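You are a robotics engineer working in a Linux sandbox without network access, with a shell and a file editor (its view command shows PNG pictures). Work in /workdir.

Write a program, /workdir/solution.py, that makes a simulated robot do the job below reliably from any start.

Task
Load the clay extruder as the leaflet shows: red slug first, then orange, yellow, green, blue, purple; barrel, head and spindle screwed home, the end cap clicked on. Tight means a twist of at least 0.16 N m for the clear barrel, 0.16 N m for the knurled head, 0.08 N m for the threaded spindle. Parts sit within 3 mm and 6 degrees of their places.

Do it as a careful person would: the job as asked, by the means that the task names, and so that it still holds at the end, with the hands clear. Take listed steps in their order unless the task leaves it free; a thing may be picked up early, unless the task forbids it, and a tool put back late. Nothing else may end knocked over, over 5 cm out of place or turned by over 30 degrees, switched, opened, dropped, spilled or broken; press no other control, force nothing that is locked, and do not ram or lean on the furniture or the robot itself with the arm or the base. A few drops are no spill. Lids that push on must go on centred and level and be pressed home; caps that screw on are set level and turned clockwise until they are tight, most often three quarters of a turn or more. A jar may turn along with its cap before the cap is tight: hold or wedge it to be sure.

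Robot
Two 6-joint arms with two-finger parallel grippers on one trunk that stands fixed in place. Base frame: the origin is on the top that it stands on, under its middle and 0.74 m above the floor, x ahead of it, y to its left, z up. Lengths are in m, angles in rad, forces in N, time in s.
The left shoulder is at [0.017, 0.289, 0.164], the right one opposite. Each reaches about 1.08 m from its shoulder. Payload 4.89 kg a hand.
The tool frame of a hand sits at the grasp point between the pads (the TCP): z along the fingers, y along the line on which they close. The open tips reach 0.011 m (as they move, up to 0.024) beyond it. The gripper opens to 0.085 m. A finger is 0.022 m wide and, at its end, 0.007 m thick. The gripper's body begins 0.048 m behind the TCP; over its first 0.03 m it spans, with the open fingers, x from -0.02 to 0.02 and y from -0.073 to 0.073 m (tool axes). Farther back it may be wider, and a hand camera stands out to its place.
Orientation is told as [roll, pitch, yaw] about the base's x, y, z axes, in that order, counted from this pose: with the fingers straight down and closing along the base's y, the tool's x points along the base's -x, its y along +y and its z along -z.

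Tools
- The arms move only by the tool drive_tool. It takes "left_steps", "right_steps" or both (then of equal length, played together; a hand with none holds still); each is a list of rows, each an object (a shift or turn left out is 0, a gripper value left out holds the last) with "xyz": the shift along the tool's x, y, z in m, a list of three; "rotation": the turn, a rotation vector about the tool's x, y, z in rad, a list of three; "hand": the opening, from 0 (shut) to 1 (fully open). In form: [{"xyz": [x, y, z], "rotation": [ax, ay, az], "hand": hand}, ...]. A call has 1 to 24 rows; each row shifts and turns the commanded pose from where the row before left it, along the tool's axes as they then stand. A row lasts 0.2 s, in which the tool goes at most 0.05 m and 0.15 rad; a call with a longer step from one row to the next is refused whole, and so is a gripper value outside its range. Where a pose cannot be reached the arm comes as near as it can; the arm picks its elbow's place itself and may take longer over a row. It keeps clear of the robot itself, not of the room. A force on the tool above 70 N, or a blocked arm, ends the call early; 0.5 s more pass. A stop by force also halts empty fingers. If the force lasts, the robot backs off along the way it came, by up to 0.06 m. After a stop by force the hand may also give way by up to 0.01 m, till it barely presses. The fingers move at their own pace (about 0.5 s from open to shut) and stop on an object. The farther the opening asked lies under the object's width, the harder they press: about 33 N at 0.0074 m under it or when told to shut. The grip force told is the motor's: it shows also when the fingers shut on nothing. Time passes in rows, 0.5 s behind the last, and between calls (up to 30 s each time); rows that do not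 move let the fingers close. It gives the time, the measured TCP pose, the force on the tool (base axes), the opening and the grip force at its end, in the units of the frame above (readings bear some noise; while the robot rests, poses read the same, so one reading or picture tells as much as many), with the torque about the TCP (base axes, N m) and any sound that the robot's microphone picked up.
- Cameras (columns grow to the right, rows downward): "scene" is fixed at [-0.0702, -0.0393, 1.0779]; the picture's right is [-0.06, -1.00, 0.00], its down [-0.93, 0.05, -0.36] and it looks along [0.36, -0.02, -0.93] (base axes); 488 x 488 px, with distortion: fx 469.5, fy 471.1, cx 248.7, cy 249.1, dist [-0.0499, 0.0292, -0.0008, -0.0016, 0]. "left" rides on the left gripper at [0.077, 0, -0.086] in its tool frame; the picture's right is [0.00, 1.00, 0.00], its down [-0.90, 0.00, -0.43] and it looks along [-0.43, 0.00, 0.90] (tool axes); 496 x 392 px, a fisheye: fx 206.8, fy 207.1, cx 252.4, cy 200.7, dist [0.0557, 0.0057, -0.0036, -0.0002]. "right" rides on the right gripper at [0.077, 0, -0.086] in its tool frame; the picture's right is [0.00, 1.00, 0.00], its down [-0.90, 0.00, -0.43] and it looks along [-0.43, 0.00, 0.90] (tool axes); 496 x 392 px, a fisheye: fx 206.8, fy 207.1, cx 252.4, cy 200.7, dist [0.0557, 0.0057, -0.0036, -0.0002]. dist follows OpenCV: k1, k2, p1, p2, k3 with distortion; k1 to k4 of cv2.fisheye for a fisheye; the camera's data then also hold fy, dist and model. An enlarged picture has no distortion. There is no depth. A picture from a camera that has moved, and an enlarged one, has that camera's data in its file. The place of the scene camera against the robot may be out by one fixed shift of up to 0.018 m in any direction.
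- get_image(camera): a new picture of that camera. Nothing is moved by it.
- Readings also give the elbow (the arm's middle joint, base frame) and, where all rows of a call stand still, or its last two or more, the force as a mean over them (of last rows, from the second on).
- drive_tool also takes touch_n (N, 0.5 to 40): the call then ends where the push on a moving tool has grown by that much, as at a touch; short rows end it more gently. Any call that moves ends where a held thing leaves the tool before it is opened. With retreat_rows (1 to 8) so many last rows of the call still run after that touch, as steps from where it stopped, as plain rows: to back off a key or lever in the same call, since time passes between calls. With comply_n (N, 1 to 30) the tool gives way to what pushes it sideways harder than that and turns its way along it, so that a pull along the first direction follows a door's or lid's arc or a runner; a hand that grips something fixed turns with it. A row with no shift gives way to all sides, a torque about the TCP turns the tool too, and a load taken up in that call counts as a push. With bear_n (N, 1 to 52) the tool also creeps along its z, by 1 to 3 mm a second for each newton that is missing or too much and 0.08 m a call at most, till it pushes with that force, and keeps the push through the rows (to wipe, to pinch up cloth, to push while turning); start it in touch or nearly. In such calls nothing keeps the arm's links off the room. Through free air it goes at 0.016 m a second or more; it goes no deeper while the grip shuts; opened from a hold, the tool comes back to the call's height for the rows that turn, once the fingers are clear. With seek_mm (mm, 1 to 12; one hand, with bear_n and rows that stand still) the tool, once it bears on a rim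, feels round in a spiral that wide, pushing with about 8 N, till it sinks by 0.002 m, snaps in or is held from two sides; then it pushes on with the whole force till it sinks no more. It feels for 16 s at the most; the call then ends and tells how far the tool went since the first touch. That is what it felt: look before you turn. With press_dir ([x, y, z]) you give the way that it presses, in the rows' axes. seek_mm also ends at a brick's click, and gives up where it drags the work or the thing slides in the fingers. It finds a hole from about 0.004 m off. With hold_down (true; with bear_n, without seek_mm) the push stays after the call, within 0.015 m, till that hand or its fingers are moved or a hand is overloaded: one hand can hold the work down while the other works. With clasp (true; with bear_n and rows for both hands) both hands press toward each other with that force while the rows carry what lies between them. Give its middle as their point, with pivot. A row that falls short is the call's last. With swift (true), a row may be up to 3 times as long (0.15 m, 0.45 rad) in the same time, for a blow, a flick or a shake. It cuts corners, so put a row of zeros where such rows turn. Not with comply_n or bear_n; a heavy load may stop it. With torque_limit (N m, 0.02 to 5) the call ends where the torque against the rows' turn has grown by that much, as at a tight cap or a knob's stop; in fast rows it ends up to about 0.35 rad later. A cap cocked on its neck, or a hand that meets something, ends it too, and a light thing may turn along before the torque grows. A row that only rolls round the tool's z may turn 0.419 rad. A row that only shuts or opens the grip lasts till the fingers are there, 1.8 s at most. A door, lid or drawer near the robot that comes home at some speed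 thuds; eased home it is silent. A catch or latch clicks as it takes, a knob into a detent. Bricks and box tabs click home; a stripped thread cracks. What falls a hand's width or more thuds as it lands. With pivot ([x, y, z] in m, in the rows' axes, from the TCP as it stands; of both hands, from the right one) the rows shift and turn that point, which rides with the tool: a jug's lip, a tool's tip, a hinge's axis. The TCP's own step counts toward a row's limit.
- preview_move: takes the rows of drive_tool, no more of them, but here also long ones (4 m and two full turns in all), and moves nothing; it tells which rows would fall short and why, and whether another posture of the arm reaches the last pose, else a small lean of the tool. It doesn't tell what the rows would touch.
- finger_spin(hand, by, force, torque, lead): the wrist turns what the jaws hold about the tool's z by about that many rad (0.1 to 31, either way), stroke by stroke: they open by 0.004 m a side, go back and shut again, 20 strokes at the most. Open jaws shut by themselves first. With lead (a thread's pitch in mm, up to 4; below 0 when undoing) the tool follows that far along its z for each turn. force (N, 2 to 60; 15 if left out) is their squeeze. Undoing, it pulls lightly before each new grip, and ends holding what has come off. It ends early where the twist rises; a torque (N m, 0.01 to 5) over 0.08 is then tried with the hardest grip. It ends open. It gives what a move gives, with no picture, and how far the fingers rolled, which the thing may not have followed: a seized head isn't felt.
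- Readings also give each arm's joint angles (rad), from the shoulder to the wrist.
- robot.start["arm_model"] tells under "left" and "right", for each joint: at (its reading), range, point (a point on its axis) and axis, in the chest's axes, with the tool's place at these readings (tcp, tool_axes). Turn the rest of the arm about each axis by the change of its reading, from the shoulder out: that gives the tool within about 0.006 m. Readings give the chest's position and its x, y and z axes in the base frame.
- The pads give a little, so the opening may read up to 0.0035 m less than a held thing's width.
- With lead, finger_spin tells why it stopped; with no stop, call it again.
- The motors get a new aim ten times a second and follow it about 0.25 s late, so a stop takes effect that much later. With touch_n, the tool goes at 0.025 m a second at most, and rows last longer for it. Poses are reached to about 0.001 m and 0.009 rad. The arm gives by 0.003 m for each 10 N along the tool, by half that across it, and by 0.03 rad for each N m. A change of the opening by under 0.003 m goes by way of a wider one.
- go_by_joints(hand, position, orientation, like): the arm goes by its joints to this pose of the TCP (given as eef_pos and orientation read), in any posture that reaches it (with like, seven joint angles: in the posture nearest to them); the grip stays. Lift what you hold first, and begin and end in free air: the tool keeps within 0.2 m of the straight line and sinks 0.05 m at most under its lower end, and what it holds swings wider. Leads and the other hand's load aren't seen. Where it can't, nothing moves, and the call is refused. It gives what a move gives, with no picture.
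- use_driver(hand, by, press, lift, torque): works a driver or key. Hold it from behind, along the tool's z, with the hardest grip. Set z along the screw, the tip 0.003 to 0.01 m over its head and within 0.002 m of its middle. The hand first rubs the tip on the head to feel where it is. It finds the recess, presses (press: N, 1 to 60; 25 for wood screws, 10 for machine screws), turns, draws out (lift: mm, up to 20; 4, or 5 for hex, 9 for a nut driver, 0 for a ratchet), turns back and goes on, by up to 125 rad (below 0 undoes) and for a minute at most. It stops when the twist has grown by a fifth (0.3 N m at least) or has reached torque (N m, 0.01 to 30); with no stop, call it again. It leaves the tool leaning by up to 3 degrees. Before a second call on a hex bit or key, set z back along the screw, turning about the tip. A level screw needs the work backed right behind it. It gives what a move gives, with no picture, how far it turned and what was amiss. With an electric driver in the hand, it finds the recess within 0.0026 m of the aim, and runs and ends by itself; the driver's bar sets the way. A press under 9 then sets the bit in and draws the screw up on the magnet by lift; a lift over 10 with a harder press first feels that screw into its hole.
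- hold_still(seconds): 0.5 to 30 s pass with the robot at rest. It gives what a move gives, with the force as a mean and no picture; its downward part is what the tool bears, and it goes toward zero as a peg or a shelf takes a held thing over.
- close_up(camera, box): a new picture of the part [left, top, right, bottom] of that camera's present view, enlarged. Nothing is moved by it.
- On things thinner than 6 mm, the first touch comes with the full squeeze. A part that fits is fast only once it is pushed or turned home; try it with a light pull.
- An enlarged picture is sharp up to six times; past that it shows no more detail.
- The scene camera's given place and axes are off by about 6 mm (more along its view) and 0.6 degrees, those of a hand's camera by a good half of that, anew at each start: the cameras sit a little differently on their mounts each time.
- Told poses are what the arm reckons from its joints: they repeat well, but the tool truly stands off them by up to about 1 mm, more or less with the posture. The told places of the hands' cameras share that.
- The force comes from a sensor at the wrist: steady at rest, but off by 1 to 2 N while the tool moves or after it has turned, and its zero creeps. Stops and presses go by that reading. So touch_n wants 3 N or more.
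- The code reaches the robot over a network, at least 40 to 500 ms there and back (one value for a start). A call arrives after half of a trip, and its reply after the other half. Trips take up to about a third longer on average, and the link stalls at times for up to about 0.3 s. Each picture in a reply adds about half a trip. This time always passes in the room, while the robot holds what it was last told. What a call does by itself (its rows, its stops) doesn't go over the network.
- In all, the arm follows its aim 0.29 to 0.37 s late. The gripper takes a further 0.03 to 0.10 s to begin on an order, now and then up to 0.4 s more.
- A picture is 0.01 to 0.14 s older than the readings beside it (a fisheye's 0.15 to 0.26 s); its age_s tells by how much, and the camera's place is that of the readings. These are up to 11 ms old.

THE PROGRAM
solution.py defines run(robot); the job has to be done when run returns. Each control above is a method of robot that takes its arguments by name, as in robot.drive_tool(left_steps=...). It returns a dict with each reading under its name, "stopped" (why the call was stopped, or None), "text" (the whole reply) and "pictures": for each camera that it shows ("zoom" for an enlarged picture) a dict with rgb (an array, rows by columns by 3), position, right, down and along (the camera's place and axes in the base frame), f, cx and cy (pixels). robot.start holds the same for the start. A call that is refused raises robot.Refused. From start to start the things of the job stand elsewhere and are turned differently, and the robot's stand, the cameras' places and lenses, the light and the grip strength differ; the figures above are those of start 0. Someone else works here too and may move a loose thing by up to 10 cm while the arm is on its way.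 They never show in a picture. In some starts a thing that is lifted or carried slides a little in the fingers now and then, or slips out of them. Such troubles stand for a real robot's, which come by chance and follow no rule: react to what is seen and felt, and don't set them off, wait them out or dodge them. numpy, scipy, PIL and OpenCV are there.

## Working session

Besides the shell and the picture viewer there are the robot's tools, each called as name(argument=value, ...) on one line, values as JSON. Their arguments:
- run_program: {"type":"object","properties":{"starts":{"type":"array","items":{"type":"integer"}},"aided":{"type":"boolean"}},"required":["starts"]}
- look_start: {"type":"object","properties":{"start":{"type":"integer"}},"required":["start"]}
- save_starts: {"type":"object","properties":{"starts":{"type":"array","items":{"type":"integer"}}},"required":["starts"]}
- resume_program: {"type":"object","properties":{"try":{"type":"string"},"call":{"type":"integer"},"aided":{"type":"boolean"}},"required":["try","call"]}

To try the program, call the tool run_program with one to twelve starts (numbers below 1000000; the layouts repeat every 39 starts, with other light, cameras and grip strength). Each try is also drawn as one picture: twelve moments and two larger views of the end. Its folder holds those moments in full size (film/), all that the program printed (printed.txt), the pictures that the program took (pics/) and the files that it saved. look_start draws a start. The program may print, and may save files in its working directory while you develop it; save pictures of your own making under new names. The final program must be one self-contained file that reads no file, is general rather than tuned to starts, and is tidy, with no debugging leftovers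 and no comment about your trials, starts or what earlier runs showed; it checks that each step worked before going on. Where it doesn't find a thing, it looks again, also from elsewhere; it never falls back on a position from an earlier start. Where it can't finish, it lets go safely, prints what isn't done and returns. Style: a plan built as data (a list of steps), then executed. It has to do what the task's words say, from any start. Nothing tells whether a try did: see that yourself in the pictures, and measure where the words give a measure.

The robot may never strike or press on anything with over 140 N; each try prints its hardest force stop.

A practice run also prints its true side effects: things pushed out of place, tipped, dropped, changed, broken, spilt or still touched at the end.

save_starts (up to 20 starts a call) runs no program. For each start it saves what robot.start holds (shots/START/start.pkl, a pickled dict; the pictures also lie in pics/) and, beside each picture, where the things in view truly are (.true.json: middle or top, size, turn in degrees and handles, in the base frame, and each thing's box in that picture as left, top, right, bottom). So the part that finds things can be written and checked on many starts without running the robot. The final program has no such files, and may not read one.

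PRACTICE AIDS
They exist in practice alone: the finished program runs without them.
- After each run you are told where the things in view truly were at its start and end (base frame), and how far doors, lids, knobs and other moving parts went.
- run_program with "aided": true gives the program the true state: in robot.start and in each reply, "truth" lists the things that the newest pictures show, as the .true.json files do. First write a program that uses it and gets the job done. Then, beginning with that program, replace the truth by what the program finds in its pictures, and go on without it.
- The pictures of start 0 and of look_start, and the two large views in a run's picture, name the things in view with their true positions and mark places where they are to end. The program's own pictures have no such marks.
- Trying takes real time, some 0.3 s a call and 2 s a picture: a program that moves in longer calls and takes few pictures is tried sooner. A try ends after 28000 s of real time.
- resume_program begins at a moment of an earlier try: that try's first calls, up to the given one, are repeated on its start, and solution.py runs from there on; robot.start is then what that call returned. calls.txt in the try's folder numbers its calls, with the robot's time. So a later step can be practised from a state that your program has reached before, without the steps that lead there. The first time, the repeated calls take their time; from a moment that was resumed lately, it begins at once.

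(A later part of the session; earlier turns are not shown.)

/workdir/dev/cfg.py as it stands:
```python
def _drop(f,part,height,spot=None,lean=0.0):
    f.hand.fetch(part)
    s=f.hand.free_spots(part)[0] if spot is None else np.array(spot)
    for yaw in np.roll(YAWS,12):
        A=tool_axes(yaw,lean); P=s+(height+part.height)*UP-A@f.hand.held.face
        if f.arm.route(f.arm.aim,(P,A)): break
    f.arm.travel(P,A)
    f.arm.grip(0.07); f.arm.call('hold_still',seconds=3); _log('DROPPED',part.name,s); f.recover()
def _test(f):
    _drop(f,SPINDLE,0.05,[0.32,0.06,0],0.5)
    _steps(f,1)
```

```bash
cd /workdir && cat src/k2.py src/k3.py src/k4.py
```

```text
def camera_axes(picture):
    return np.array([picture[way] for way in ('right', 'down', 'along')])


class View:
    """An enlarged picture of a hand camera, with its pose corrected for how the camera sits on its mount."""

    def __init__(self, picture, told, mount, cast):
        red, green, blue = np.moveaxis(np.log(cv2.GaussianBlur(np.float32(picture['rgb']), (0, 0), 1.0) + 15), -1, 0)
        self.tones = np.dstack([(red + green + blue) / 3, red - green, blue - green]) - cast
        self.focal, self.middle = picture['f'], np.array([picture['cx'], picture['cy']])
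        self.told = told
        self.correct(mount)

    def correct(self, mount):
        self.position = self.told[0] + mount[:3] @ self.told[1]
        self.axes = turn(mount[3:]).T @ self.told[1]

    def project(self, points):
        seen = (points - self.position) @ self.axes.T
        return self.middle + self.focal * seen[..., :2] / np.maximum(seen[..., 2:], 1e-3)

    def rays(self, pixels):
        flat = (pixels - self.middle) / self.focal
        return unit(np.concatenate([flat, np.ones(flat.shape[:-1] + (1,))], -1) @ self.axes)

    def sample(self, image, points):
        """The image's values where these points (rows by columns) appear; NaN outside the picture."""
        pixels = self.project(points).astype(np.float32)
        return cv2.remap(image, pixels, None, cv2.INTER_LINEAR, borderValue=(np.nan,) * 4)


class Eye:
    """The camera on an arm's hand."""

    def __init__(self, arm):
        self.arm, self.mount, self.cast = arm, np.zeros(6), np.zeros(3, np.float32)
        self.lens = arm.robot.get_image(camera=arm.hand)['pictures'][arm.hand]
        self.axes_in_tool = camera_axes(self.lens) @ arm.pose[1]

    def shoot(self, target, span):
        """An enlarged picture of what lies within `span` of the target."""
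        self.arm.call('hold_still', seconds=0.5)
        place, axes = self.arm.pose
        seen = self.axes_in_tool @ ((target - place) @ axes - CAMERA_IN_TOOL)
        angle = np.arctan2(np.hypot(*seen[:2]), seen[2])
        bent = angle * (1 + self.lens['dist'][0] * angle ** 2)
        middle = np.array([self.lens['cx'], self.lens['cy']]) + self.lens['f'] * bent * unit(seen[:2] + 1e-9)
        half = int(np.clip(self.lens['f'] * np.arctan(span / np.linalg.norm(seen)), 30, 150))
        column, row = np.clip(middle, half, np.array(self.lens['rgb'].shape[1::-1]) - half).astype(int).tolist()
        box = [column - half, row - half, column + half, row + half]
        picture = self.arm.robot.close_up(camera=self.arm.hand, box=box)['pictures']['zoom']
        ways = camera_axes(picture)
        return View(picture, (place + ways.T @ self.axes_in_tool @ CAMERA_IN_TOOL, ways), self.mount, self.cast)

    def aim(self, target, distance, slant=0.0, yaw=None, ignore=(), shun=()):
        """Takes the camera to where it has a free view of the target, about `slant` off the vertical."""
        arm = self.arm
        yaws, slants, offs, farther = grid(YAWS, [-0.9, -0.65, -0.4, -0.2, 0.0, 0.2, 0.4], [0.0, 0.2, 0.4], [1, 1.4])
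        axes, sight = tool_axes(yaws, offs - slants), tool_axes(yaws, -slants)[..., 2]
        cameras = target - distance * farther[:, None] * sight
        places = cameras - axes @ CAMERA_IN_TOOL
        q = arm.chain.inverse(places, axes)
        spare = arm.clearance(q)
        way = target - np.linspace(0.02, distance, 14)[:, None] * sight[:, None]
        upper_arm = arm.chain.spheres(q, arm.load)[0]
        free = np.minimum(arm.room.distance(way, ('table', 'unseen', 'other things', *ignore)).min(1),
                          gap_between(np.insert(way, 3, 0.0, -1), upper_arm) - 0.08 * distance)
        cost = 2 * np.abs(np.abs(slants) - slant) + 0.5 * np.abs(offs - slants) + farther
        cost += 100 * np.clip(0.014 - free, 0, None)
        if yaw is not None:
            cost += 1 - np.cos(yaws - yaw)
        for view in shun:
            cost += 10 * np.clip(0.35 - np.linalg.norm(unit(target - view.position) - sight, axis=1), 0, None)
        for _, i in arm.ranked(places, axes, cost, spare):
            if arm.route(arm.aim, (places[i], axes[i])):
                return arm.travel(places[i], axes[i])
        raise Trouble('no place to look from')


def likeness(view, colour):
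    """How well each pixel has this colour, from 0 to 1."""
    tint, wanted = view.tones[..., 1:], np.array(COLOURS[colour])
    strength = np.clip(tint @ wanted / (wanted @ wanted + 1e-6), 0.75, 1.7)
    off = np.linalg.norm(tint - strength[..., None] * wanted, axis=-1) / (0.1 + 0.08 * np.linalg.norm(wanted))
    return np.float32(1 / (1 + off ** 4))


def edge_tones(view, part):
    """The tones in which the part's outline stands out. A bevelled part is told by its colour alone."""
    if not part.bevel:
        return view.tones * np.float32([1.0, 1.3, 1.3])
    wanted, tint = np.array(COLOURS[part.colour]), view.tones[..., 1:]
    return np.float32(np.dstack([0.05 * view.tones[..., 0], 1.5 * np.minimum(tint @ wanted / (wanted @ wanted), 0.7),
                                 0.5 * tint @ (unit(wanted)[::-1] * [1, -1])]))


def across(axis):
    first = unit(np.cross(axis, [1.0, 0.0, 0.0] if abs(axis[0]) < 0.8 else [0.0, 1.0, 0.0]))
    return np.array([first, np.cross(axis, first)])


def rim(pose, radius, height, count):
    angles = np.linspace(0, 2 * np.pi, count, endpoint=False)
    outward = np.stack([np.cos(angles), np.sin(angles)], 1) @ across(pose.axis)
    return pose.face + height * pose.axis + radius * outward, outward


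def outline(part, pose, camera, whole=True):
    """The part's edges that show from the camera: points, tangents and kinds (FACE, BORE, SIDE).

    Of a bevelled part only the silhouette counts; unless `whole`, only the top face does.
    """
    found = []
    for radius, low, high in part.body if whole else part.body[:1]:
        for height, way in ((high - part.bevel, 1), (low + part.bevel, -1))[:1 + whole]:
            points, outward = rim(pose, radius, height, 48)
            sight = unit(camera - points)
            end, side = way * (sight @ pose.axis) > 0, (sight * outward).sum(1) > 0
            shows = end ^ side if part.bevel and whole else end | side
            kind = FACE if part.bevel or (radius == part.radius and way * unit(camera - pose.face) @ pose.axis > 0.3) \
                else SIDE
            found.append((points[shows], np.cross(pose.axis, outward[shows]), kind))
        sight = camera - pose.face - (low + high) / 2 * pose.axis
        aside = np.linalg.norm(np.cross(pose.axis, sight))
        count = int(7 * min((high - low) / radius, 4) * aside / np.linalg.norm(sight))
        for way in (1, -1) if whole and count else ():
            heights = np.linspace(low, high, count + 2)[1:-1, None]
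            points = pose.face + heights * pose.axis + way * radius * np.cross(pose.axis, sight) / aside
            found.append((points, np.tile(pose.axis, (count, 1)), FACE if part.bevel else SIDE))
    if part.bore and unit(camera - pose.face) @ pose.axis > 0.3:
        points, outward = rim(pose, part.bore, 0.0, 36)
        found.append((points, np.cross(pose.axis, outward), BORE))
    points, tangents, kinds = zip(*found)
    return np.vstack(points), np.vstack(tangents), np.repeat(kinds, [len(each) for each in points])


def edge_field(tones, step):
    """Per pixel, the direction of the edge there as a doubled angle, about 1 long on a clear edge."""
    tones = np.nan_to_num(cv2.GaussianBlur(tones, (0, 0), 0.8), nan=np.inf, posinf=np.inf)
    with np.errstate(invalid='ignore'):
        down, right = np.gradient(tones, axis=(0, 1))
        xx, yy, xy = (right * right).sum(2), (down * down).sum(2), (right * down).sum(2)
        field = np.dstack([xx - yy, 2 * xy]) / (xx + yy + step ** 2)[..., None]
    return np.nan_to_num(field, posinf=0, neginf=0).astype(np.float32)


def slide(image, kernel):
    return cv2.filter2D(image, -1, np.float32(kernel), borderType=cv2.BORDER_CONSTANT)


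def search(view, part, near, reach, axes, whole=True):
    """Slides the part's outline over the view, level with `near`, for each axis. Gives (score, pose) for each."""
    step = 0.0007 if not (whole and part.slender) else 0.001
    half = int((reach + 0.008 + (0.7 * part.extent if whole and part.slender else 1.3 * part.radius)) / step)
    rows, columns = np.mgrid[-half:half + 1, -half:half + 1]
    level = near + step * np.dstack([columns, rows, 0 * rows])
    field = edge_field(view.sample(edge_tones(view, part), level), 0.035)
    paint = np.nan_to_num(view.sample(likeness(view, part.colour), level))
    camera = view.position if whole else near + 0.4 * UP

    def flatten(points):
        sight = points - camera
        return (camera + sight * (near[2] - camera[2]) / sight[:, 2:] - near)[:, :2] / step

    found = []
    for axis in axes:
        pose = part.resting(near, axis)
        points, tangents, kinds = outline(part, pose, camera, whole)
        pixels = flatten(points)
        along = unit(flatten(points + 1e-4 * tangents) - pixels)
        size = int(np.abs(pixels).max()) + 7
        pixels = np.round(pixels + size).astype(int)
        normal = np.stack([along[:, 1] ** 2 - along[:, 0] ** 2, -2 * along[:, 0] * along[:, 1]], 1)
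        weight = np.where(kinds == SIDE, 0.6, 1.0)[:, None]
        edges = np.zeros((2 * size + 1, 2 * size + 1, 2), np.float32)
        np.add.at(edges, (pixels[:, 1], pixels[:, 0]), normal * weight / weight.sum())
        patch = np.zeros(edges.shape[:2], np.uint8)
        stands = axis[2] > 0.99
        sections = [(part.radius, 0.0, 0.0)] if not whole or (part.metal and stands) else part.body
        for radius, *heights in sections:
            ends = np.vstack([rim(pose, radius, end - part.bevel * np.sign(end + 1e-6), 24)[0] for end in heights])
            cv2.fillConvexPoly(patch, cv2.convexHull(np.round(flatten(ends) + size).astype(int)), 1)
        border = cv2.dilate(patch, np.ones((11, 11))) - cv2.dilate(patch, np.ones((3, 3)))
        if (kinds == BORE).any():
            cv2.fillConvexPoly(patch, cv2.convexHull(pixels[kinds == BORE]), 0)
        inside, outside = (slide(paint, mask / mask.sum()) for mask in (patch, border))
        lines = slide(field[..., 0], edges[..., 0]) + slide(field[..., 1], edges[..., 1])
        if part.colour != 'grey':
            score = 0.5 * (lines * inside + inside - outside)
        elif stands or not part.slender:
            score = lines * (0.4 + 0.6 * inside)
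        else:
            score = (lines + 0.6 * inside) * (1 - outside) ** 2
        score[np.maximum(np.abs(rows), np.abs(columns)) * step > reach] = 0
        for _ in range(1 if whole else 3):
            row, column = np.unravel_index(score.argmax(), score.shape)
            found.append((float(score[row, column]), Pose(pose.face + level[row, column] - near, axis)))
            cv2.circle(score, (int(column), int(row)), int(part.radius / step), 0, -1)
    return found


def meeting_point(views, points):
    """Where the lines of sight to these points, one for each view, come nearest to one another."""
    sights = unit(np.array([point - view.position for view, point in zip(views, points)]))
    flat = np.eye(3) - sights[:, :, None] * sights[:, None]
    return np.linalg.solve(flat.sum(0) + 1e-4 * np.eye(3), np.einsum('nij,nj->i', flat, points) + 1e-4 * points[0])


def match(part, views, near, axes, reach, slack, whole=True):
    """The pose, with about one of these axes, that fits the views best, and how well it does (0 to 1)."""
    found = [search(view, part, near, reach, axes, whole)[:len(axes)] for view in views]
    scores, results = np.mean([[score for score, _ in each] for each in found], 0), []
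    for i in np.argsort(-scores)[:4]:
        pose = Pose(meeting_point(views, np.array([each[i][1].face for each in found])), axes[i])
        pose, fits = refine(part, pose, views, slack, whole)
        fit = scores[i] if whole and part.slender else np.nanmean(fits[:, :3 if pose.tilt > 2 * LEVEL else 2])
        results.append((float(np.sqrt(max(scores[i] * fit, 0))), pose))
    return max(results, key=lambda each: each[0])


def measure(part, views, near, propped):
    """The part's pose from close views, with how well it fits them. It may stand or lie, and lean if `propped`."""
    slack = [0.003, 0.003, 0.004]
    upright = match(part, views, near, [UP], 0.02, [*slack, 0.15 if propped else 0.03], not part.slender)
    if upright[0] > (0.8 if part.bevel else 0.68) and upright[1].tilt < LEVEL:
        return upright
    quality, pose = match(part, views, near, part.leanings, 0.02, [*slack, 0.15])
    return max(upright, (quality - 0.15 * (pose.tilt < 1.2 and not propped), pose), key=lambda each: each[0])


def find_edges(view, tones, points, tangents, band):
    """For each point of an outline: the strongest edge within `band` of it, its normal and how clear it is."""
    pixels = view.project(points)
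    along = unit(view.project(points + 1e-4 * tangents) - pixels)
    normals = along[:, ::-1] * [1, -1]
    scale = view.focal / np.linalg.norm(points.mean(0) - view.position)
    offsets = np.linspace(-1, 1, 41) * (band + 0.0002) * scale
    strips = [pixels[:, None] + offsets[:, None] * normals[:, None] + aside * 0.0003 * scale * along[:, None]
              for aside in (-1, 0, 1)]
    strip = np.mean([cv2.remap(tones, np.float32(each), None, cv2.INTER_LINEAR, borderValue=(np.nan,) * 4)
                     for each in strips], 0)
    lag = int(np.clip(round(0.0002 * scale / (offsets[1] - offsets[0])), 1, 8))
    change = np.nan_to_num(np.linalg.norm(strip[:, 2 * lag:] - strip[:, :-2 * lag], axis=2))
    offsets, each = offsets[lag:-lag], np.arange(len(points))
    best = np.clip((change * (1 - 0.4 * (offsets / offsets[-1]) ** 2)).argmax(1), 1, len(offsets) - 2)
    before, peak, after = (change[each, best + i] for i in (-1, 0, 1))
    finer = np.clip(0.5 * (after - before) / np.maximum(2 * peak - before - after, 1e-6), -1, 1)
    clear = peak ** 2 / (peak ** 2 + 0.08 ** 2) * (peak > 1.3 * np.median(change, axis=1))
    return pixels + (offsets[best] + finer * (offsets[1] - offsets[0]))[:, None] * normals, normals / scale, clear


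def refine(part, pose, views, slack, whole=True, bands=(0.002, 0.001, 0.0007)):
    """Fits the part's outline to the views' edges. `slack` is how far the pose may be off in x, y, z and tilt.

    Gives the pose and, per view, the share of its face, bore and side edges that were found where they belong.
    """
    first, sideways, images = pose, across(pose.axis), [edge_tones(view, part) for view in views]
    spread = np.r_[slack, slack[-1], 0.0002, np.full(2 * len(views), 0.0003 * (len(views) > 1))]
    guess = np.zeros(len(spread))

    def gaps(x, pairs):
        x = x * spread
        swing = turn(x[3:5] @ sideways)
        for view, astray, (points, outward, _, edges, normals, _) in zip(views, x[6:].reshape(-1, 2), pairs):
            moved = (points + x[5] * outward) @ swing.T + first.face + x[:3] + astray @ view.axes[:2]
            yield ((view.project(moved) - edges) * normals).sum(1)

    def misfit(x, pairs):
        off = np.concatenate(list(gaps(x, pairs))) / 0.00015
        weight = np.concatenate([pair[5] * np.where(pair[2] == SIDE, 0.3, 1.0) for pair in pairs])
        return np.r_[np.sign(off) * np.sqrt(0.2 * weight * np.log1p(off ** 2)), x]

    for band in bands:
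        pairs, swing = [], turn(guess[3:5] * spread[3:5] @ sideways)
        for view, tones, astray in zip(views, images, (guess * spread)[6:].reshape(-1, 2)):
            points, tangents, kinds = outline(part, pose, view.position, whole)
            outward = np.cross(tangents, pose.axis) * (kinds == FACE)[:, None]
            pairs.append(((points - pose.face) @ swing, outward @ swing, kinds,
                          *find_edges(view, tones, points + astray @ view.axes[:2], tangents, band)))
        guess = least_squares(misfit, guess, args=(pairs,), method='lm').x
        pose = Pose(first.face + guess[:3] * spread[:3], turn(guess[3:5] * spread[3:5] @ sideways) @ first.axis)
    fits = [(np.abs(gap) < 0.0004) * pair[5] for gap, pair in zip(gaps(guess, pairs), pairs)]
    return pose, np.array([[fit[pair[2] == kind].mean() if kind in pair[2] else np.nan for kind in (FACE, BORE, SIDE)]
                           for fit, pair in zip(fits, pairs)])


class Shape(NamedTuple):
    score: float
    cell: tuple
    yaw: float


def find_shape(layer, step, inside, outside, yaws):
    """The best place and yaw in a map for a shape: 1 within the `inside` boxes and 0 within the `outside` ones."""
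    size = int(max(np.abs(box).max() for box in inside + outside) * 1.2 / step) + 4
    offsets = step * np.moveaxis(np.mgrid[-size:size + 1, -size:size + 1], 0, -1)
    found = []
    for yaw in yaws:
        local = offsets @ turn(UP * yaw)[:2, :2]
        masks = [np.any([((local >= box[0::2]) & (local <= box[1::2])).all(-1) for box in boxes], 0)
                 for boxes in (inside, outside)]
        score = cv2.filter2D(layer, -1, np.float32(masks[0] / masks[0].sum() - masks[1] / masks[1].sum()))
        cell = np.unravel_index(score.argmax(), score.shape)
        found.append(Shape(float(score[cell]), cell, yaw))
    return max(found)


SURVEY_SPOTS = np.array([[0.42, -0.42, 0], [0.24, -0.44, 0], [0.12, -0.18, 0], [0.41, -0.09, 0], [0.41, 0.22, 0],
                         [0.13, 0.16, 0]])
SURVEY_ANGLES = ((0.0, 0.0), (0.4, 1.6), (0.4, -1.6))
SOCKET_TOP = 0.062


class Bench:
    """What is known of the table: the fixtures, the loose parts and where the camera sits."""

    def __init__(self, arm, eye):
        self.arm, self.eye, self.solids = arm, eye, arm.room.solids
        self.poses, self.sure, self.overview, self.angles = {}, set(), [], cycle(SURVEY_ANGLES)
        self.socket, self.stand_yaw, self.hole, self.edge = None, 0.0, None, -np.inf
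        self.solids['unseen'] = self.unseen

    def unseen(self, points):
        """The room that a tall part may take up while its place is not known."""
        barred = np.maximum(points[..., 2] - 0.125, -post_distance(points, self.arm.chain.base, 0.27, 1.0))
        return np.ones_like(barred) if {BARREL, SPINDLE} <= self.sure else barred

    def note(self, part, pose):
        """Enters a part. The table beyond the last part on the left is taken to hold other things."""
        self.poses[part], self.edge = pose, max(self.edge, pose.face[1] + 0.045)
        self.solids[part.name] = lambda points: part.distance(pose, points) - 0.001
        self.solids['other things'] = lambda points: corner_distance(self.edge - points[..., 1], points[..., 2] - 0.04)

    def forget(self, part):
        self.poses.pop(part, None)
        self.solids.pop(part.name, None)

    def lose(self, part):
        self.forget(part)
        self.sure.discard(part)

    def clashes(self, part, pose):
        """The other parts that are noted in the same place."""
        return {other for other, where in self.poses.items()
                if other is not part and other.distance(where, part.middle(pose)) < -0.001}

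    def explore(self):
        self.solids['leaflet'] = lambda points: box_distance(points, [0.6, 0.0, 0.0], [0.22, 1.0, 0.27])
        self.solids['wall'] = lambda points: 0.63 - points[..., 0]
        self.survey()
        self.socket = self.find_fixtures()
        self.calibrate()
        self.find_fixtures()

    def survey(self):
        """Takes wide views of the whole table, each time from another side, and evens out their colour cast."""
        slant, yaw = next(self.angles)
        overview = []
        for spot in SURVEY_SPOTS:
            with suppress(Trouble):
                self.eye.aim(spot, 0.42, slant, yaw)
                overview.append((self.eye.shoot(spot, 0.2), spot))
        if not overview:
            raise Trouble('no view of the table')
        tints = np.concatenate([view.tones[::4, ::4, 1:].reshape(-1, 2) for view, _ in overview])
        cast = np.float32([0, *(np.median(tints, 0) - COLOURS['wood'])])
        for view, _ in overview:
            view.tones -= cast
        self.overview, self.eye.cast = overview, self.eye.cast + cast

    def find_fixtures(self):
        """Finds the extruder's stand, the tile and the leaflet in the overview. Gives about where the socket is."""
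        step = 0.002
        level = np.dstack(np.meshgrid(np.arange(0.0, 0.7, step), np.arange(-0.6, 0.4, step), 0.004, indexing='ij'))
        other, light = [], []
        for view, _ in self.overview:
            wood = likeness(view, 'wood')
            other.append(view.sample(1 - wood, level))
            light.append(view.sample(np.float32(view.tones[..., 0] > np.median(view.tones[wood > 0.5, 0])), level))
        other, light = np.nan_to_num(np.fmin.reduce(other)), np.nan_to_num(np.fmax.reduce(light))

        def rectangle(layer, back, front, side, yaws):
            around = [(back - 0.015, back, -side, side), (front, front + 0.015, -side, side),
                      (back, front, -side - 0.015, -side), (back, front, side, side + 0.015)]
            return find_shape(layer, step, [(back, front, -side, side)], around, yaws)

        few = np.radians(np.arange(-20, 21, 2))
        stand = rectangle(other * (1 - light) * (level[..., 0] > 0.11), -0.039, 0.056, 0.06, few)
        tile = rectangle(other * light, -0.0575, 0.0575, 0.085, np.radians(np.arange(-90, 90, 3)))
        leaflet = find_shape(other, step, [(0.0, 0.04, -0.21, 0.21)],
                             [(-0.025, 0.0, -0.25, 0.25), (0.0, 0.03, -0.26, -0.22), (0.0, 0.03, 0.22, 0.26)], few)
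        if min(stand.score, leaflet.score) < 0.35:
            raise Trouble('the stand or the leaflet was not found')
        self.stand_yaw = stand.yaw
        foot, back = level[leaflet.cell], turn(UP * leaflet.yaw)[:, 0]
        self.solids['leaflet'] = lambda points: np.maximum(
            box_distance(points, foot + 0.1 * back, [0.105, 0.22, 0.27], leaflet.yaw),
            (points - foot) @ (0.45 * UP - 0.893 * back) - 0.01)
        self.solids['wall'] = lambda points: foot[0] + 0.19 - points[..., 0]
        if tile.score > 0.35:
            self.solids['tile'] = lambda points: box_distance(
                points, level[tile.cell] * [1, 1, 0], [0.0595, 0.087, 0.0055], tile.yaw)
        self.solids['plate'] = lambda points: box_distance(
            self.on_stand(points), [0.0085, 0, 0], [0.0495, 0.062, 0.0075])
        self.solids['stand'] = lambda points: np.minimum(
            box_distance(self.on_stand(points), [0.0105, 0, 0], [0.037, 0.023, 0.051]),
            post_distance(points, self.socket, 0.015, SOCKET_TOP))
        return np.r_[level[stand.cell][:2], SOCKET_TOP]

    def on_stand(self, points):
        return (points - self.socket * [1, 1, 0]) @ turn(UP * self.stand_yaw)

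    def ground(self, point):
        """The height of what a thing at this place stands on."""
        return max([0.0] + [top for name, top in (('tile', 0.006), ('plate', 0.008))
                            if name in self.solids and self.solids[name](point * [1, 1, 0]) < 0.003])

    @contextmanager
    def foreseeing(self, top):
        """For planning: the room as it will be once the stack on the stand is this high."""
        self.solids['stack'] = lambda points: post_distance(points, self.socket, 0.026, top)
        try:
            yield
        finally:
            del self.solids['stack']

    def calibrate(self):
        """Looks at the socket from several sides, which tells both where it is and how the camera sits."""
        views, pixels = [], []
        for distance, slant, yaw in ((0.28, 0.0, 0.0), (0.15, 0.4, 0.0), (0.15, 0.0, 1.6), (0.28, 0.4, 1.6),
                                     (0.15, 0.4, -1.6), (0.15, 0.0, -1.6)):
            self.eye.aim(self.socket, distance, slant, yaw, ignore=['stand'])
            view = self.eye.shoot(self.socket, 0.035)
            _, pose = search(view, SOCKET, self.socket, 0.015, [UP], whole=False)[0]
            pose, fit = refine(SOCKET, pose, [view], [0.002, 0.002, 0.004, 0.001], whole=False)
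            if fit[0, FACE] > 0.4:
                views.append(view)
                pixels.append(view.project(pose.face))
        if len(views) < 4:
            raise Trouble('the socket was not found')
        spread = np.repeat([0.003, 0.006, 0.01], [3, 3, 2])

        def misfit(x):
            socket, off = self.socket + np.r_[x[6:] * spread[6:], 0], []
            for view, pixel in zip(views, pixels):
                view.correct(x[:6] * spread[:6])
                off.append((view.project(socket) - pixel) / view.focal * np.linalg.norm(socket - view.position))
            return np.r_[np.ravel(off) / 0.00025, x]

        found = least_squares(misfit, np.zeros(8), loss='soft_l1', f_scale=2).x * spread
        self.eye.mount, self.socket = found[:6], self.socket + np.r_[found[6:], 0]
        for view, _ in self.overview:
            view.correct(self.eye.mount)
```

```bash
cd /workdir && cat src/k5.py
```

```text
SUPPORTS = ('table', 'tile', 'plate')
FITS, DOUBTFUL = 0.6, 0.47
BEARS = 0.0025
BLOCK_FLOOR, BLOCK_TOP = 0.006, 0.036


class Finder:
    """Finds the loose parts: roughly in wide views, then exactly from close by."""

    def __init__(self, bench):
        self.bench, self.eye = bench, bench.eye

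    def sightings(self, part, views, axes=(UP,)):
        """Where the part may be in these wide views, as (score, pose, view)."""
        height = part.height + BLOCK_FLOOR * (part is SPINDLE and len(axes) == 1)
        return [(score, pose, view) for view, spot in views
                for score, pose in search(view, part, spot + height * UP, 0.21, axes, len(axes) > 1) if score > 0.35]

    def taken(self, part, pose, view):
        """Whether what shows there is the socket or another part."""
        ray = pose.face + np.linspace(-0.12, 0.12, 49)[:, None] * unit(view.position - pose.face)
        others = {**self.bench.poses, SOCKET: Pose(self.bench.socket, UP)}
        return any(other.distance(where, ray).min() < 0 for other, where in others.items() if other is not part)

    def take_stock(self):
        """Notes every part still missing where the overview shows it, the clearest first."""
        missing = [part for part in PARTS if part not in self.bench.poses]
        found = [(*each, part) for part in missing for each in self.sightings(part, self.bench.overview)]
        for _, pose, view, part in sorted(found, key=lambda each: -each[0]):
            if part not in self.bench.poses and not self.taken(part, pose, view):
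                self.bench.note(part, pose)

    def leads(self, part):
        """Poses worth a close look: the last known one, then what ever wider looks turn up."""
        bench = self.bench

        def likeliest(views):
            for axes in ([UP], part.leanings[::3 if part.slender else 5]):
                found = self.sightings(part, views, axes)
                found = [(score - 0.3 * self.taken(part, pose, view), pose) for score, pose, view in found]
                for score, pose in sorted(found, key=lambda each: -each[0])[:4]:
                    if score > 0.4:
                        yield pose

        last = bench.poses.get(part)
        if last:
            yield last
            bench.lose(part)
            spot = last.face * [1, 1, 0]
            self.eye.aim(spot, 0.36)
            yield from likeliest([(self.eye.shoot(spot, 0.17), spot)])
        for _ in SURVEY_ANGLES:
            bench.survey()
            yield from likeliest(bench.overview)

    def locate(self, part):
        """The part's pose, freshly measured. A doubtful fit counts only if no look turns up a better one."""
        tried, best = [], (DOUBTFUL, None)
        for lead in self.leads(part):
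            if any(np.linalg.norm(part.middle(lead) - each) < 0.012 for each in tried):
                continue
            tried.append(part.middle(lead))
            with suppress(Trouble):
                quality, pose = self.examine(part, lead)
                if quality > best[0] and not self.bench.clashes(part, pose) & self.bench.sure:
                    best = quality, pose
            if best[0] > FITS:
                break
        if best[1] is None:
            raise Trouble(f'the {part.name} was not found')
        return self.accept(part, best[1])

    def examine(self, part, lead):
        """Measures the part from two sides."""
        lies = part.slender and lead.tilt > 0.5
        target, span = (part.middle(lead), 0.09) if lies else (lead.face, 0.045)
        views = []
        for distance, slant in ((0.19, 0.0), (0.17, 0.5)):
            self.eye.aim(target, distance, slant, ignore=[part.name], shun=views)
            views.append(self.eye.shoot(target, span))
        beside = self.bench.arm.room.distance(part.middle(lead), ['table', 'unseen', part.name])
        return measure(part, views, part.standing(lead), beside < part.extent + 0.005 and not part.slender)

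    def accept(self, part, pose):
        """Notes a measured pose. One that is about upright on the ground is taken to be exactly so."""
        bench = self.bench
        in_block = part is SPINDLE and pose.tilt < 2 * LEVEL
        height = part.height + (BLOCK_FLOOR if in_block else bench.ground(pose.face))
        if (in_block or pose.tilt < LEVEL) and abs(pose.face[2] - height) < 0.005:
            pose = Pose(np.r_[pose.face[:2], height], UP)
            if in_block:
                bench.hole = pose.face - part.height * UP
                bench.solids['block'] = lambda points: post_distance(points, bench.hole, 0.036, BLOCK_TOP)
        bench.note(part, pose)
        bench.sure.add(part)
        for other in set(bench.poses) - bench.sure:
            if part in bench.clashes(other, bench.poses[other]):
                bench.forget(other)
        return pose

    def glance(self, part, pose):
        """One picture from where the camera is, of a part that should be about at this pose."""
        lies = part.slender and pose.tilt > 0.5
        view = self.eye.shoot(*((part.middle(pose), 0.08) if lies else (pose.face, part.radius + 0.018)))
        return match(part, [view], part.standing(pose), [pose.axis], 0.008, [0.002, 0.002, 0.0002, 0.002],
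                     lies or not part.slender)


class Grasp(NamedTuple):
    """A tool pose that pinches a part at `pose`. A `square` one takes it upright, straight from above and deep."""
    cost: float
    place: np.ndarray
    axes: np.ndarray
    pose: Pose
    square: bool


class Hand:
    """Picks parts up, lowers them and sets them down."""

    LEANS = np.radians([-90, -75, -60, -45, -30, -20, -10, 0, 10, 20, 30, 45, 60, 75, 90])
    HOVER = 0.05

    def __init__(self, bench, finder):
        self.bench, self.finder, self.arm = bench, finder, bench.arm
        self.part, self.held, self.width, self.failed = None, None, 0.0, []

    @property
    def carried(self):
        place, axes = self.arm.pose
        return Pose(place + axes @ self.held.face, axes @ self.held.axis)

    @property
    def lean(self):
        """The lean of the tool at which the held part is upright."""
        return float(np.arctan2(self.held.axis[0], -self.held.axis[2]))

    def grasps(self, part, pose):
        """The grasps that are clear of everything else, the best first."""
        arm = self.arm
        rolls, leans, backs = grid(YAWS, self.LEANS, [0.0, 0.0015, 0.003])
        aside = unit(np.cross(UP, pose.axis)) if pose.tilt > 1e-3 else np.array([0.0, 1.0, 0.0])
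        axes = np.stack([np.cross(aside, pose.axis), aside, pose.axis], 1) @ tool_axes(rolls, leans)
        useful = (axes[:, 2, 2] < -0.55) & (np.abs(leans) < pose.tilt + 0.55)
        axes, leans, backs = axes[useful], leans[useful], backs[useful]
        pinch = np.stack([-0.006 * np.sin(2 * leans), 0 * leans,
                          tip_reach(2 * part.radius) - 0.006 * np.sin(leans) ** 2 + backs], 1)
        places = pose.face - part.grip * pose.axis - np.einsum('nij,nj->ni', axes, pinch)
        fingers, q = hand_spheres(part.gape), arm.chain.inverse(places, axes)
        tips = np.vstack([hand_spheres(2 * part.radius), fingers])
        centres = np.einsum('nij,kj->nki', axes, tips[:, :3]) + places[:, None]
        above = (arm.room.distance(centres, set(self.bench.solids) - set(SUPPORTS)) - tips[:, 3]).min(1)
        spare = np.where(above > 0.0012, arm.clearance(q, fingers, (part.name, *SUPPORTS)), -1.0)
        cameras = places + axes @ (CAMERA_IN_TOOL - self.HOVER * UP)
        sight = pose.face + np.linspace(0.15, 0.8, 8)[:, None] * (cameras - pose.face)[:, None]
        hidden = np.clip(0.014 - arm.room.distance(sight, (part.name, *SUPPORTS)).min(1), 0, 0.014)
        square = (leans == 0) & (backs < 0.002) & (pose.tilt < 1e-3)
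        cost = 2 * np.abs(leans) + ~square + (450 * backs) ** 2 + np.abs(axes[:, 2, 1]) + 50 * hidden
        cost += sum(np.abs(axes[..., 1] @ line) > 0.95 for other, line in self.failed if other is part)
        for cost, i in arm.ranked(places, axes, cost, spare):
            grasp = places[i], axes[i]
            ways = [arm.line(grasp, (places[i] + self.HOVER * way, axes[i])) for way in (-axes[i][:, 2], UP)]
            if arm.clearance(np.vstack(ways), fingers, [part.name]).min() > 0:
                yield Grasp(cost, places[i], axes[i], pose, square[i])

    def approach(self, part):
        """Takes the open hand to just short of the best grasp, and gives that."""
        arm, found = self.arm, self.finder.locate(part)
        arm.grip(part.gape)
        options = [grasp for pose in part.readings(found) for grasp in islice(self.grasps(part, pose), 6)]
        for grasp in sorted(options, key=lambda option: option.cost):
            short = grasp.place - self.HOVER * grasp.axes[:, 2], grasp.axes
            if arm.route(arm.aim, short):
                arm.travel(*short)
                return grasp
        raise Trouble(f'no way to grip the {part.name}')

    def pick(self, part):
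        """Takes the part. Tells whether it is held squarely, fit to be put in its place."""
        arm = self.arm
        _, place, axes, pose, square = self.approach(part)
        self.failed.append((part, axes[:, 1]))
        quality, seen = self.finder.glance(part, pose)
        if quality < 0.42 or np.linalg.norm(seen.face - pose.face) > 0.004:
            raise Trouble(f'the {part.name} is no longer where it was')
        place = place + (seen.face - pose.face) * [1, 1, 0]
        pose = Pose(np.r_[seen.face[:2], pose.face[2]], pose.axis)
        arm.shift(place - (part.grip + part.top + 0.004) * axes[:, 2], stride=0.012, touch_n=8)
        arm.settle()
        if not arm.shift(place, stride=0.004, touch_n=6) and (place - arm.pose[0]) @ axes[:, 2] > 0.002:
            raise Trouble(f'the fingers met something on the way to the {part.name}')
        if not -0.0045 < arm.grip(0.0) - 2 * part.radius < 0.003:
            raise Trouble(f'the fingers missed the {part.name}')
        self.failed.pop()
        self.hold(part, pose)
        depth = tip_reach(arm.opening) - self.held.face[2]
        arm.shift(arm.aim[0] + self.HOVER * UP, stride=0.012)
        self.feel()
        return square and depth > part.grip - 0.0025

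    def hold(self, part, pose):
        """Notes that the fingers have shut on the part at this pose. They centre it between them."""
        place, axes = self.arm.pose
        self.part, self.width = part, self.arm.opening
        self.held = Pose((pose.face - place) @ axes * [1, 0, 1], unit(pose.axis @ axes * [1, 0, 1]))
        self.bench.forget(part)
        points = np.vstack([rim(self.held, radius, height, 8)[0] for radius, low, high in part.body
                            for height in np.linspace(low, high, int((high - low) / 0.02) + 2)])
        self.arm.load = np.insert(points, 3, 0.0, 1)

    def feel(self):
        if self.arm.opening < self.width - 0.004:
            raise Trouble(f'the {self.part.name} slipped in the fingers')

    def lower(self, face, hole):
        """Lowers the held part until it bears, its face at about `face`. On the rim of a `hole` it feels its way in.

        Tells how much higher than that it stays.
        """
        arm = self.arm
        for _ in range(2):
            arm.shift(face - 0.009 * UP - arm.aim[1] @ self.held.face, stride=0.002, touch_n=5)
            self.feel()
            if self.carried.face[2] < face[2] + BEARS:
                break
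        else:
            if hole:
                arm.seek(force=10, reach_mm=4)
                self.feel()
        return self.carried.face[2] - face[2]

    def release(self, pose, way):
        """Leaves the part at this pose, and draws the open fingers back by this way."""
        part = self.part
        self.arm.grip(part.gape)
        self.part, self.held, self.arm.load = None, None, np.zeros((0, 4))
        self.bench.note(part, pose)
        self.arm.shift(self.arm.aim[0] + way, stride=0.012)

    def free_spots(self, part):
        """Places on the bare table where the part can be gripped straight from above, the handiest first."""
        bench, arm = self.bench, self.arm
        spots = np.stack(grid(np.arange(0.1, 0.47, 0.02), np.arange(-0.46, 0.3, 0.02), [0.0]), 1)
        rings = np.vstack([rim(Pose(0 * UP, UP), radius, 0.0, 12)[0] for radius in (0.012, 0.028, 0.045)])
        wood = np.fmax.reduce([view.sample(likeness(view, 'wood'), spots[:, None] + rings)
                               for view, _ in bench.overview])
        room = arm.room.distance(spots + 0.002 * UP, ['table'])
        spots = spots[(np.nan_to_num(wood).min(1) > 0.5) & (room > part.radius + 0.025)]
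        index, yaws = grid(np.arange(len(spots)), YAWS[::3])
        q = arm.chain.inverse(spots[index] + (part.height - part.grip + 0.024) * UP, tool_axes(yaws))
        with bench.foreseeing(0.265):
            clear = arm.clearance(q, hand_spheres(part.gape), SUPPORTS) > 0.006
        ease = np.minimum(np.bincount(index, clear), 5)
        cost = 4 * np.linalg.norm(spots - arm.aim[0] * [1, 1, 0], axis=1) - 0.3 * ease
        return [spots[i] for i in np.argsort(cost) if ease[i] >= 2]

    def set_down(self):
        """Stands the held part on a free spot of the table; the spindle goes back into its block."""
        arm, part, in_block = self.arm, self.part, self.part is SPINDLE
        spots = np.reshape(self.bench.hole if in_block else self.free_spots(part)[:45:3], (-1, 3))
        over = (0.025 + BLOCK_TOP * in_block) * UP
        topples = 0.62 * np.arctan2(part.body[-1][0], part.height / 2)
        index, yaws, tilts = grid(np.arange(len(spots)), YAWS, np.arange(0.0, topples, 0.2))
        axes = tool_axes(yaws, self.lean - np.sign(self.lean) * tilts)
        leaning = axes @ self.held.axis
        faces = spots[index] + leaning * [1, 1, 0] * part.height + part.drop(leaning)[:, None] * UP
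        places, fingers = faces - axes @ self.held.face, hand_spheres(part.gape)
        lowest = (axes[:, 2] @ fingers[:, :3].T + places[:, 2:] - fingers[:, 3]).min(1)
        spare = np.where(lowest > 0.001, arm.clearance(arm.chain.inverse(places, axes), fingers, ['table']), -1.0)
        for _, i in arm.ranked(places, axes, 0.03 * index + (8 if part.slender else 2) * tilts, spare):
            down, back = (places[i], axes[i]), -self.HOVER * axes[i][:, 2]
            ways = np.vstack([arm.line(down, (places[i] + way, axes[i])) for way in (back, over)])
            if arm.clearance(ways, fingers).min() > 0 and arm.route(arm.aim, (places[i] + over, axes[i])):
                break
        else:
            raise Trouble(f'no place to set the {part.name} down')
        arm.travel(places[i] + over, axes[i])
        arm.settle()
        if self.lower(faces[i], in_block) > 0.022:
            raise Trouble(f'the {part.name} met something on its way down')
        self.release(Pose(spots[index[i]] + part.height * UP, UP), back)

    def fetch(self, part):
        """Takes the part squarely; one that can only be taken aslant is first stood where it can."""
        for _ in range(3):
            if self.pick(part):
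                return
            self.set_down()
        raise Trouble(f'the {part.name} could not be gripped squarely')

    def empty(self):
        """Sets down whatever is still held, and takes the open hand clear."""
        arm, part = self.arm, self.part
        if part is None:
            arm.grip(max(arm.opening + 0.012, 0.037))
            if arm.clearance(arm.joints)[0] < 0.02:
                arm.shift(arm.aim[0] - self.HOVER * arm.aim[1][:, 2], stride=0.012, touch_n=8)
        elif arm.grip(0.0) > 0.004:
            self.width = arm.opening
            arm.shift(arm.aim[0] + self.HOVER * UP, stride=0.008)
            self.set_down()
        else:
            self.release(Pose(self.carried.face * [1, 1, 0] + part.height * UP, UP), self.HOVER * UP)

    def abandon(self):
        """The last resort: lowers what is held onto whatever lies under it, and lets go."""
        if self.part:
            self.lower(self.carried.face * [1, 1, 0], False)
            self.release(self.carried, self.HOVER * UP)
```

```bash
cd /workdir && cat src/k6.py; cat sm.py; cat dev/resume.py; cat dev/state.py
```

```text
ATTEMPTS = 6


class Step(NamedTuple):
    """One step of the plan. `rests` is the height of the part's face when it is let go or turned, `home` after."""
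    action: str
    part: Part = None
    rests: float = 0.0
    home: float = 0.0
    pitch: float = 0.0
    torque: float = 0.0

    def __str__(self):
        return self.action.replace('_', ' ') + (f' the {self.part.name}' if self.part else '')


LEAFLET = [Step('seat', DIE, 0.07, 0.07),
           Step('seat', RING, 0.07, 0.07),
           Step('screw_on', BARREL, 0.169, 0.163, pitch=0.002, torque=0.25),
           *[Step('load', part, 0.169, 0.082 + 0.012 * index) for index, part in enumerate(SLUGS)],
           Step('load', PISTON, 0.168, 0.157),
           Step('tamp', PISTON, 0.157, 0.157),
           Step('screw_on', HEAD, 0.181, 0.175, pitch=0.002, torque=0.25),
           Step('screw_on', SPINDLE, 0.253, 0.244, pitch=0.003, torque=0.14),
           Step('seat', WHEEL, 0.256, 0.256),
           Step('click_on', CAP, 0.272, 0.271)]


def summit(steps):
    """How high the stack on the stand is once these steps are done."""
    return max([SOCKET_TOP] + [step.home + step.part.top for step in steps])


def make_plan():
    """Look round, make room for the growing stack, then follow the leaflet."""
    plan = [Step('park'), Step('explore'), Step('find', BARREL), Step('find', SPINDLE)]
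    plan += [Step('make_room_for', step.part, home=summit(LEAFLET[:index])) for index, step in enumerate(LEAFLET)
             if index > 2 and step.part is not SPINDLE and step.action != 'tamp']
    return plan + LEAFLET


class Fitter:
    """Carries out the steps of the plan, each action by the method of its name, and checks each."""

    def __init__(self, robot):
        self.arm = Arm(robot, 'right', Room())
        self.idle = Arm(robot, 'left', self.arm.room)
        self.eye = Eye(self.arm)
        self.bench = Bench(self.arm, self.eye)
        self.finder = Finder(self.bench)
        self.hand = Hand(self.bench, self.finder)
        self.done = []

    def attempt(self, step):
        """Carries out a step, starting it afresh after any trouble. Tells whether it got done."""
        for _ in range(ATTEMPTS):
            try:
                getattr(self, step.action)(step)
                self.done += [step] if step in LEAFLET else []
                return True
            except Trouble as trouble:
                print(f'{step}: {trouble}')
                if not self.recover():
                    break
        return False

    def recover(self):
        for _ in range(3):
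            with suppress(Trouble):
                self.hand.empty()
                return True
        with suppress(Trouble):
            self.hand.abandon()
        return self.hand.part is None

    def park(self, _):
        """Raises both hands and folds the left arm away behind its own base."""
        idle = self.idle
        for arm in (self.arm, idle):
            arm.shift(np.r_[arm.aim[0][:2], 0.42], stride=0.04)
        folded = np.array([idle.joints[0], -0.55, 1.85, 1.3, np.pi / 2, 0.0])
        for q in (folded, np.r_[-2.7, folded[1:]], np.array([-2.7, -0.05, 1.5, 1.45, np.pi / 2, 0.0])):
            if not idle.follow(np.linspace(idle.joints, q, 60)):
                raise Trouble('the left arm stopped on its way')
        root, fore, _ = idle.chain.spheres(idle.joints, idle.shape())
        balls = np.vstack([root[0, [1, 2, 3, 4, 6, 8, 10, 12, 14, 16, 19, 20, 22]], fore[0, [2, 4]]])
        self.bench.solids['idle arm'] = lambda points: ball_distance(points, balls) - 0.008

    def explore(self, _):
        self.bench.explore()
        self.finder.take_stock()

    def find(self, step):
        self.finder.locate(step.part)
        self.finder.take_stock()

    def make_room_for(self, step):
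        """Moves a part aside if the stack, once it is this high, would hem it in."""
        if step.part in self.bench.poses:
            with self.bench.foreseeing(step.home):
                best = next(self.hand.grasps(step.part, self.bench.poses[step.part]), None)
            if not (best and best.square):
                self.hand.pick(step.part)
                self.hand.set_down()

    def on_axis(self, height):
        return np.r_[self.bench.socket[:2], height]

    @property
    def stack(self):
        return ['stand'] + [step.part.name for step in self.done]

    def hover(self, step, point, lean):
        """Takes this point of the tool to a little above the stack, with room to go down from there."""
        arm = self.arm
        axes = tool_axes(YAWS, np.full(len(YAWS), lean))
        lowest, places = (self.on_axis(height) - axes @ point
                          for height in (step.home, summit(self.done) + step.part.height + 0.025))
        spare = np.minimum(arm.clearance(arm.chain.inverse(places, axes)),
                           arm.clearance(arm.chain.inverse(lowest, axes), hand_spheres(step.part.gape), self.stack))
        for _, i in arm.ranked(places, axes, 0.0, spare):
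            if arm.route(arm.aim, (places[i], axes[i])):
                arm.travel(places[i], axes[i])
                arm.shift(places[i] - 0.018 * UP, stride=0.006, touch_n=6)
                return arm.settle(0.0005)
        raise Trouble('no way to the stand')

    def bring(self, step):
        """Fetches the part and lowers it onto the stack until it bears where it should."""
        self.hand.fetch(step.part)
        self.hover(step, self.hand.held.face, self.hand.lean)
        if not -0.007 < self.hand.lower(self.on_axis(step.rests), True) < BEARS:
            raise Trouble('it does not bear where it should')

    def leave(self, step):
        self.hand.release(Pose(self.on_axis(step.home), UP), (step.part.grip + 0.035) * UP)
        self.arm.settle(0.002)

    def inspect(self, step):
        """Looks at the part on the stack from two sides, and once more from others if that leaves a doubt."""
        target, views = self.on_axis(step.home), []
        depth = max(summit(self.done) - step.home, 0)
        for _ in range(2):
            with suppress(Trouble):
                for distance, slant in ((0.14 + depth, 0.0), (0.14, 0.65)):
                    self.eye.aim(target, distance, slant, ignore=self.stack + [step.part.name], shun=views)
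                    views.append(self.eye.shoot(target, 0.04))
                quality, pose = match(step.part, views[-2:], target, [UP], 0.006, [0.003, 0.003, 0.004, 0.1], False)
                off = pose.face - target
                if quality > 0.4 and np.hypot(*off[:2]) < 0.003 and off[2] < (0.008 if step.action == 'load' else 0.003):
                    return
        raise Trouble('it does not show in its place')

    def seat(self, step):
        """Puts on a part that stays by its own weight."""
        self.bring(step)
        self.leave(step)
        self.inspect(step)

    load = seat

    def tamp(self, step):
        """Presses on the piston with the corner of one finger, which lays flat any slug that has wedged."""
        arm, gape, lean = self.arm, step.part.gape, 0.55
        corner = np.array([-0.011, gape / 2 + 0.004, tip_reach(gape)])
        point = corner + 0.0045 * np.array([np.cos(lean), 0.0, np.sin(lean)])
        arm.grip(gape)
        self.hover(step, point, lean)
        arm.shift(self.on_axis(step.home - 0.004) - arm.aim[1] @ point, stride=0.002, touch_n=8)
        height = (arm.pose[0] + arm.pose[1] @ corner)[2]
        arm.shift(arm.aim[0] + 0.04 * UP, stride=0.012)
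        if height > step.home + BEARS:
            raise Trouble('it stands too high')

    def screw_on(self, step):
        """Turns the part until it is tight, which it has to be no sooner than at the end of its thread."""
        self.bring(step)
        thread, turned, tight = 2 * np.pi * (step.rests - step.home) / step.pitch, 0.0, False
        while not tight and turned < 2 * thread:
            rolled, tight = self.arm.spin(1.3 * thread, step.pitch, step.torque)
            turned += max(rolled, 1.0)
        if not tight or turned < 0.75 * thread:
            self.arm.spin(-min(turned, thread) - 3, -step.pitch, step.torque * 2)
            self.hand.hold(step.part, Pose(self.on_axis(step.rests), UP))
            raise Trouble('it jammed on its thread' if tight else 'it does not get tight')
        self.leave(step)

    def click_on(self, step):
        """Presses the part on until it is heard to snap."""
        self.arm.sounds = ''
        self.bring(step)
        for force in (10, 14):
            if 'snap' not in self.arm.sounds:
                self.arm.shift(self.arm.aim[0] - 0.007 * UP, stride=0.002, touch_n=force)
        if 'snap' not in self.arm.sounds:
            raise Trouble('it did not click')
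        self.leave(step)
        self.inspect(step)


def run(robot):
    plan, fitter = make_plan(), Fitter(robot)
    for step in plan:
        if not fitter.attempt(step) and step.action != 'make_room_for':
            print('Not done:', ', '.join(str(each) for each in LEAFLET if each not in fitter.done))
            return
    print('The extruder is loaded.')
import sys,re,glob
import numpy as np
for r in sys.argv[1:]:
  for d in sorted(glob.glob('/workdir/runs/'+r+'*'),key=lambda d:int(d.split('start')[-1])):
    L=open(d+'/log.txt').read().split('\n'); print('==',d[14:],L[-2][:60])
    for l in L[:-2]:
        show='PRINT' in l or 'FAILED' in l or ('MOVED' in l and not re.search(r'-> \[[^\]]*, 0\.(0[7-9]|1)\d*\] 0$',l)) or ('call' in l and 'drive_tool' in l and 'TOUCH' not in l and 'thud' not in l)
        if 'examine' in l: show=0.45<float(re.search(r'q ([\d.]+)',l).group(1))<0.64
        if 'inhand' in l:
            m=re.search(r'err \[([^\]]*)\] tilt (\d+)/(\d+)',l)
            if m and (np.abs(np.array(m.group(1).split(),float)).max()>2.2 or int(m.group(3))>2): show=True
        if 'glance' in l and float(re.search(r'q ([\d.]+)',l).group(1))<0.55: show=True
        if 'lowered' in l and abs(float(re.search(r'rests (\S+)',l).group(1)))>2.0: show=True
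        if 'inspect' in l:
            m=re.search(r'q ([\d.]+) off \[([^\]]*)\]',l); o=np.array(m.group(2).split(),float)
            if float(m.group(1))<0.52 or np.abs(o[:2]).max()>2 or o[2]>1.6: show=True
        if show: print(re.sub(' +',' ',l)[:230])

# dev: resume driver. RUN, CALL and optional hook set by dev/cfg.py
import glob as _glob, pickle as _pk
def _restore(robot):
    st=_pk.load(open('/workdir/tmp/state.pkl','rb'))
    f=Fitter(robot); b=f.bench
    f.idle.follow=lambda q:True; sh=f.arm.shift; f.arm.shift=f.idle.shift=lambda *a,**k:True; f.park(None); f.arm.shift=sh
    f.eye.mount,f.eye.cast,b.socket=st['mount'],st['cast'],st['socket']
    b.overview=[(View(p,told,st['mount'],st['cast']),spot) for (p,told),spot in zip(st['overview'],SURVEY_SPOTS)]
    b.find_fixtures(); BY={p.name:p for p in PARTS}
    for n,face in st['poses'].items(): f.finder.accept(BY[n],Pose(np.array(face),UP))
    b.hole=st['hole']; b.solids['block']=lambda points: post_distance(points,b.hole,0.036,BLOCK_TOP)
    f.done=[s for s in LEAFLET if str(s) in st['done']]
    if f.done and HEAD in [s.part for s in f.done]: f.done=LEAFLET[:LEAFLET.index(f.done[-1])+1]
    for s in f.done: b.note(s.part,Pose(f.on_axis(s.home),UP))
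    return f
def run(robot):
    global _AIDED
    _AIDED=True
    f=_restore(_Spy(robot)); _log('prepared',f.bench.socket,f.eye.mount,{})
    _test(f)
def _steps(f,count=99):
    for step in [s for s in LEAFLET if s not in f.done][:count]:
        if not f.attempt(step): print('gave up',step); return
# python3 dev/state.py RUNDIR 'step text'  -> tmp/state.pkl, prints the call to resume from (end of that step)
exec(open('/workdir/dev/lg.py').read())
r=Run(sys.argv[1]); done=[]; pic=0
for l in r.L:
    m=re.search(r'pic (\d+)',l)
    if m: pic=int(m[1])
    m=re.search(r'DONE (.*) call (\d+)',l)
    if m:
        done.append(m[1])
        if m[1]==sys.argv[2]: call=int(m[2]); break
T={}
for k in sorted(r.meta):
    if k<=pic: T.update(r.meta[k]['truth'])
for k in sorted(r.meta):
    for n,t in r.meta[k]['truth'].items(): T.setdefault(n,t)
poses={p.name:[*T[tname(p)]['centre'][:2],T[tname(p)]['foot_top_z'][0]+p.height] for p in PARTS}
ov=[]
for k in range(2,8):
    p=loadpic(r.pics[k]); ov.append((p,(np.array(r.meta[k]['pos']),camera_axes(p))))
hole=np.r_[T['drilled pine block']['centre'][:2],0.006]
pickle.dump(dict(mount=r.mount,cast=r.cast,socket=r.socket,overview=ov,poses=poses,done=done,hole=hole),open('tmp/state.pkl','wb'))
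C=open(sys.argv[1]+'/calls.txt').read().split('\n')
print('ends at call',call,[c for c in C if c and call-4<=int(c.split()[0])<=call+1])
```

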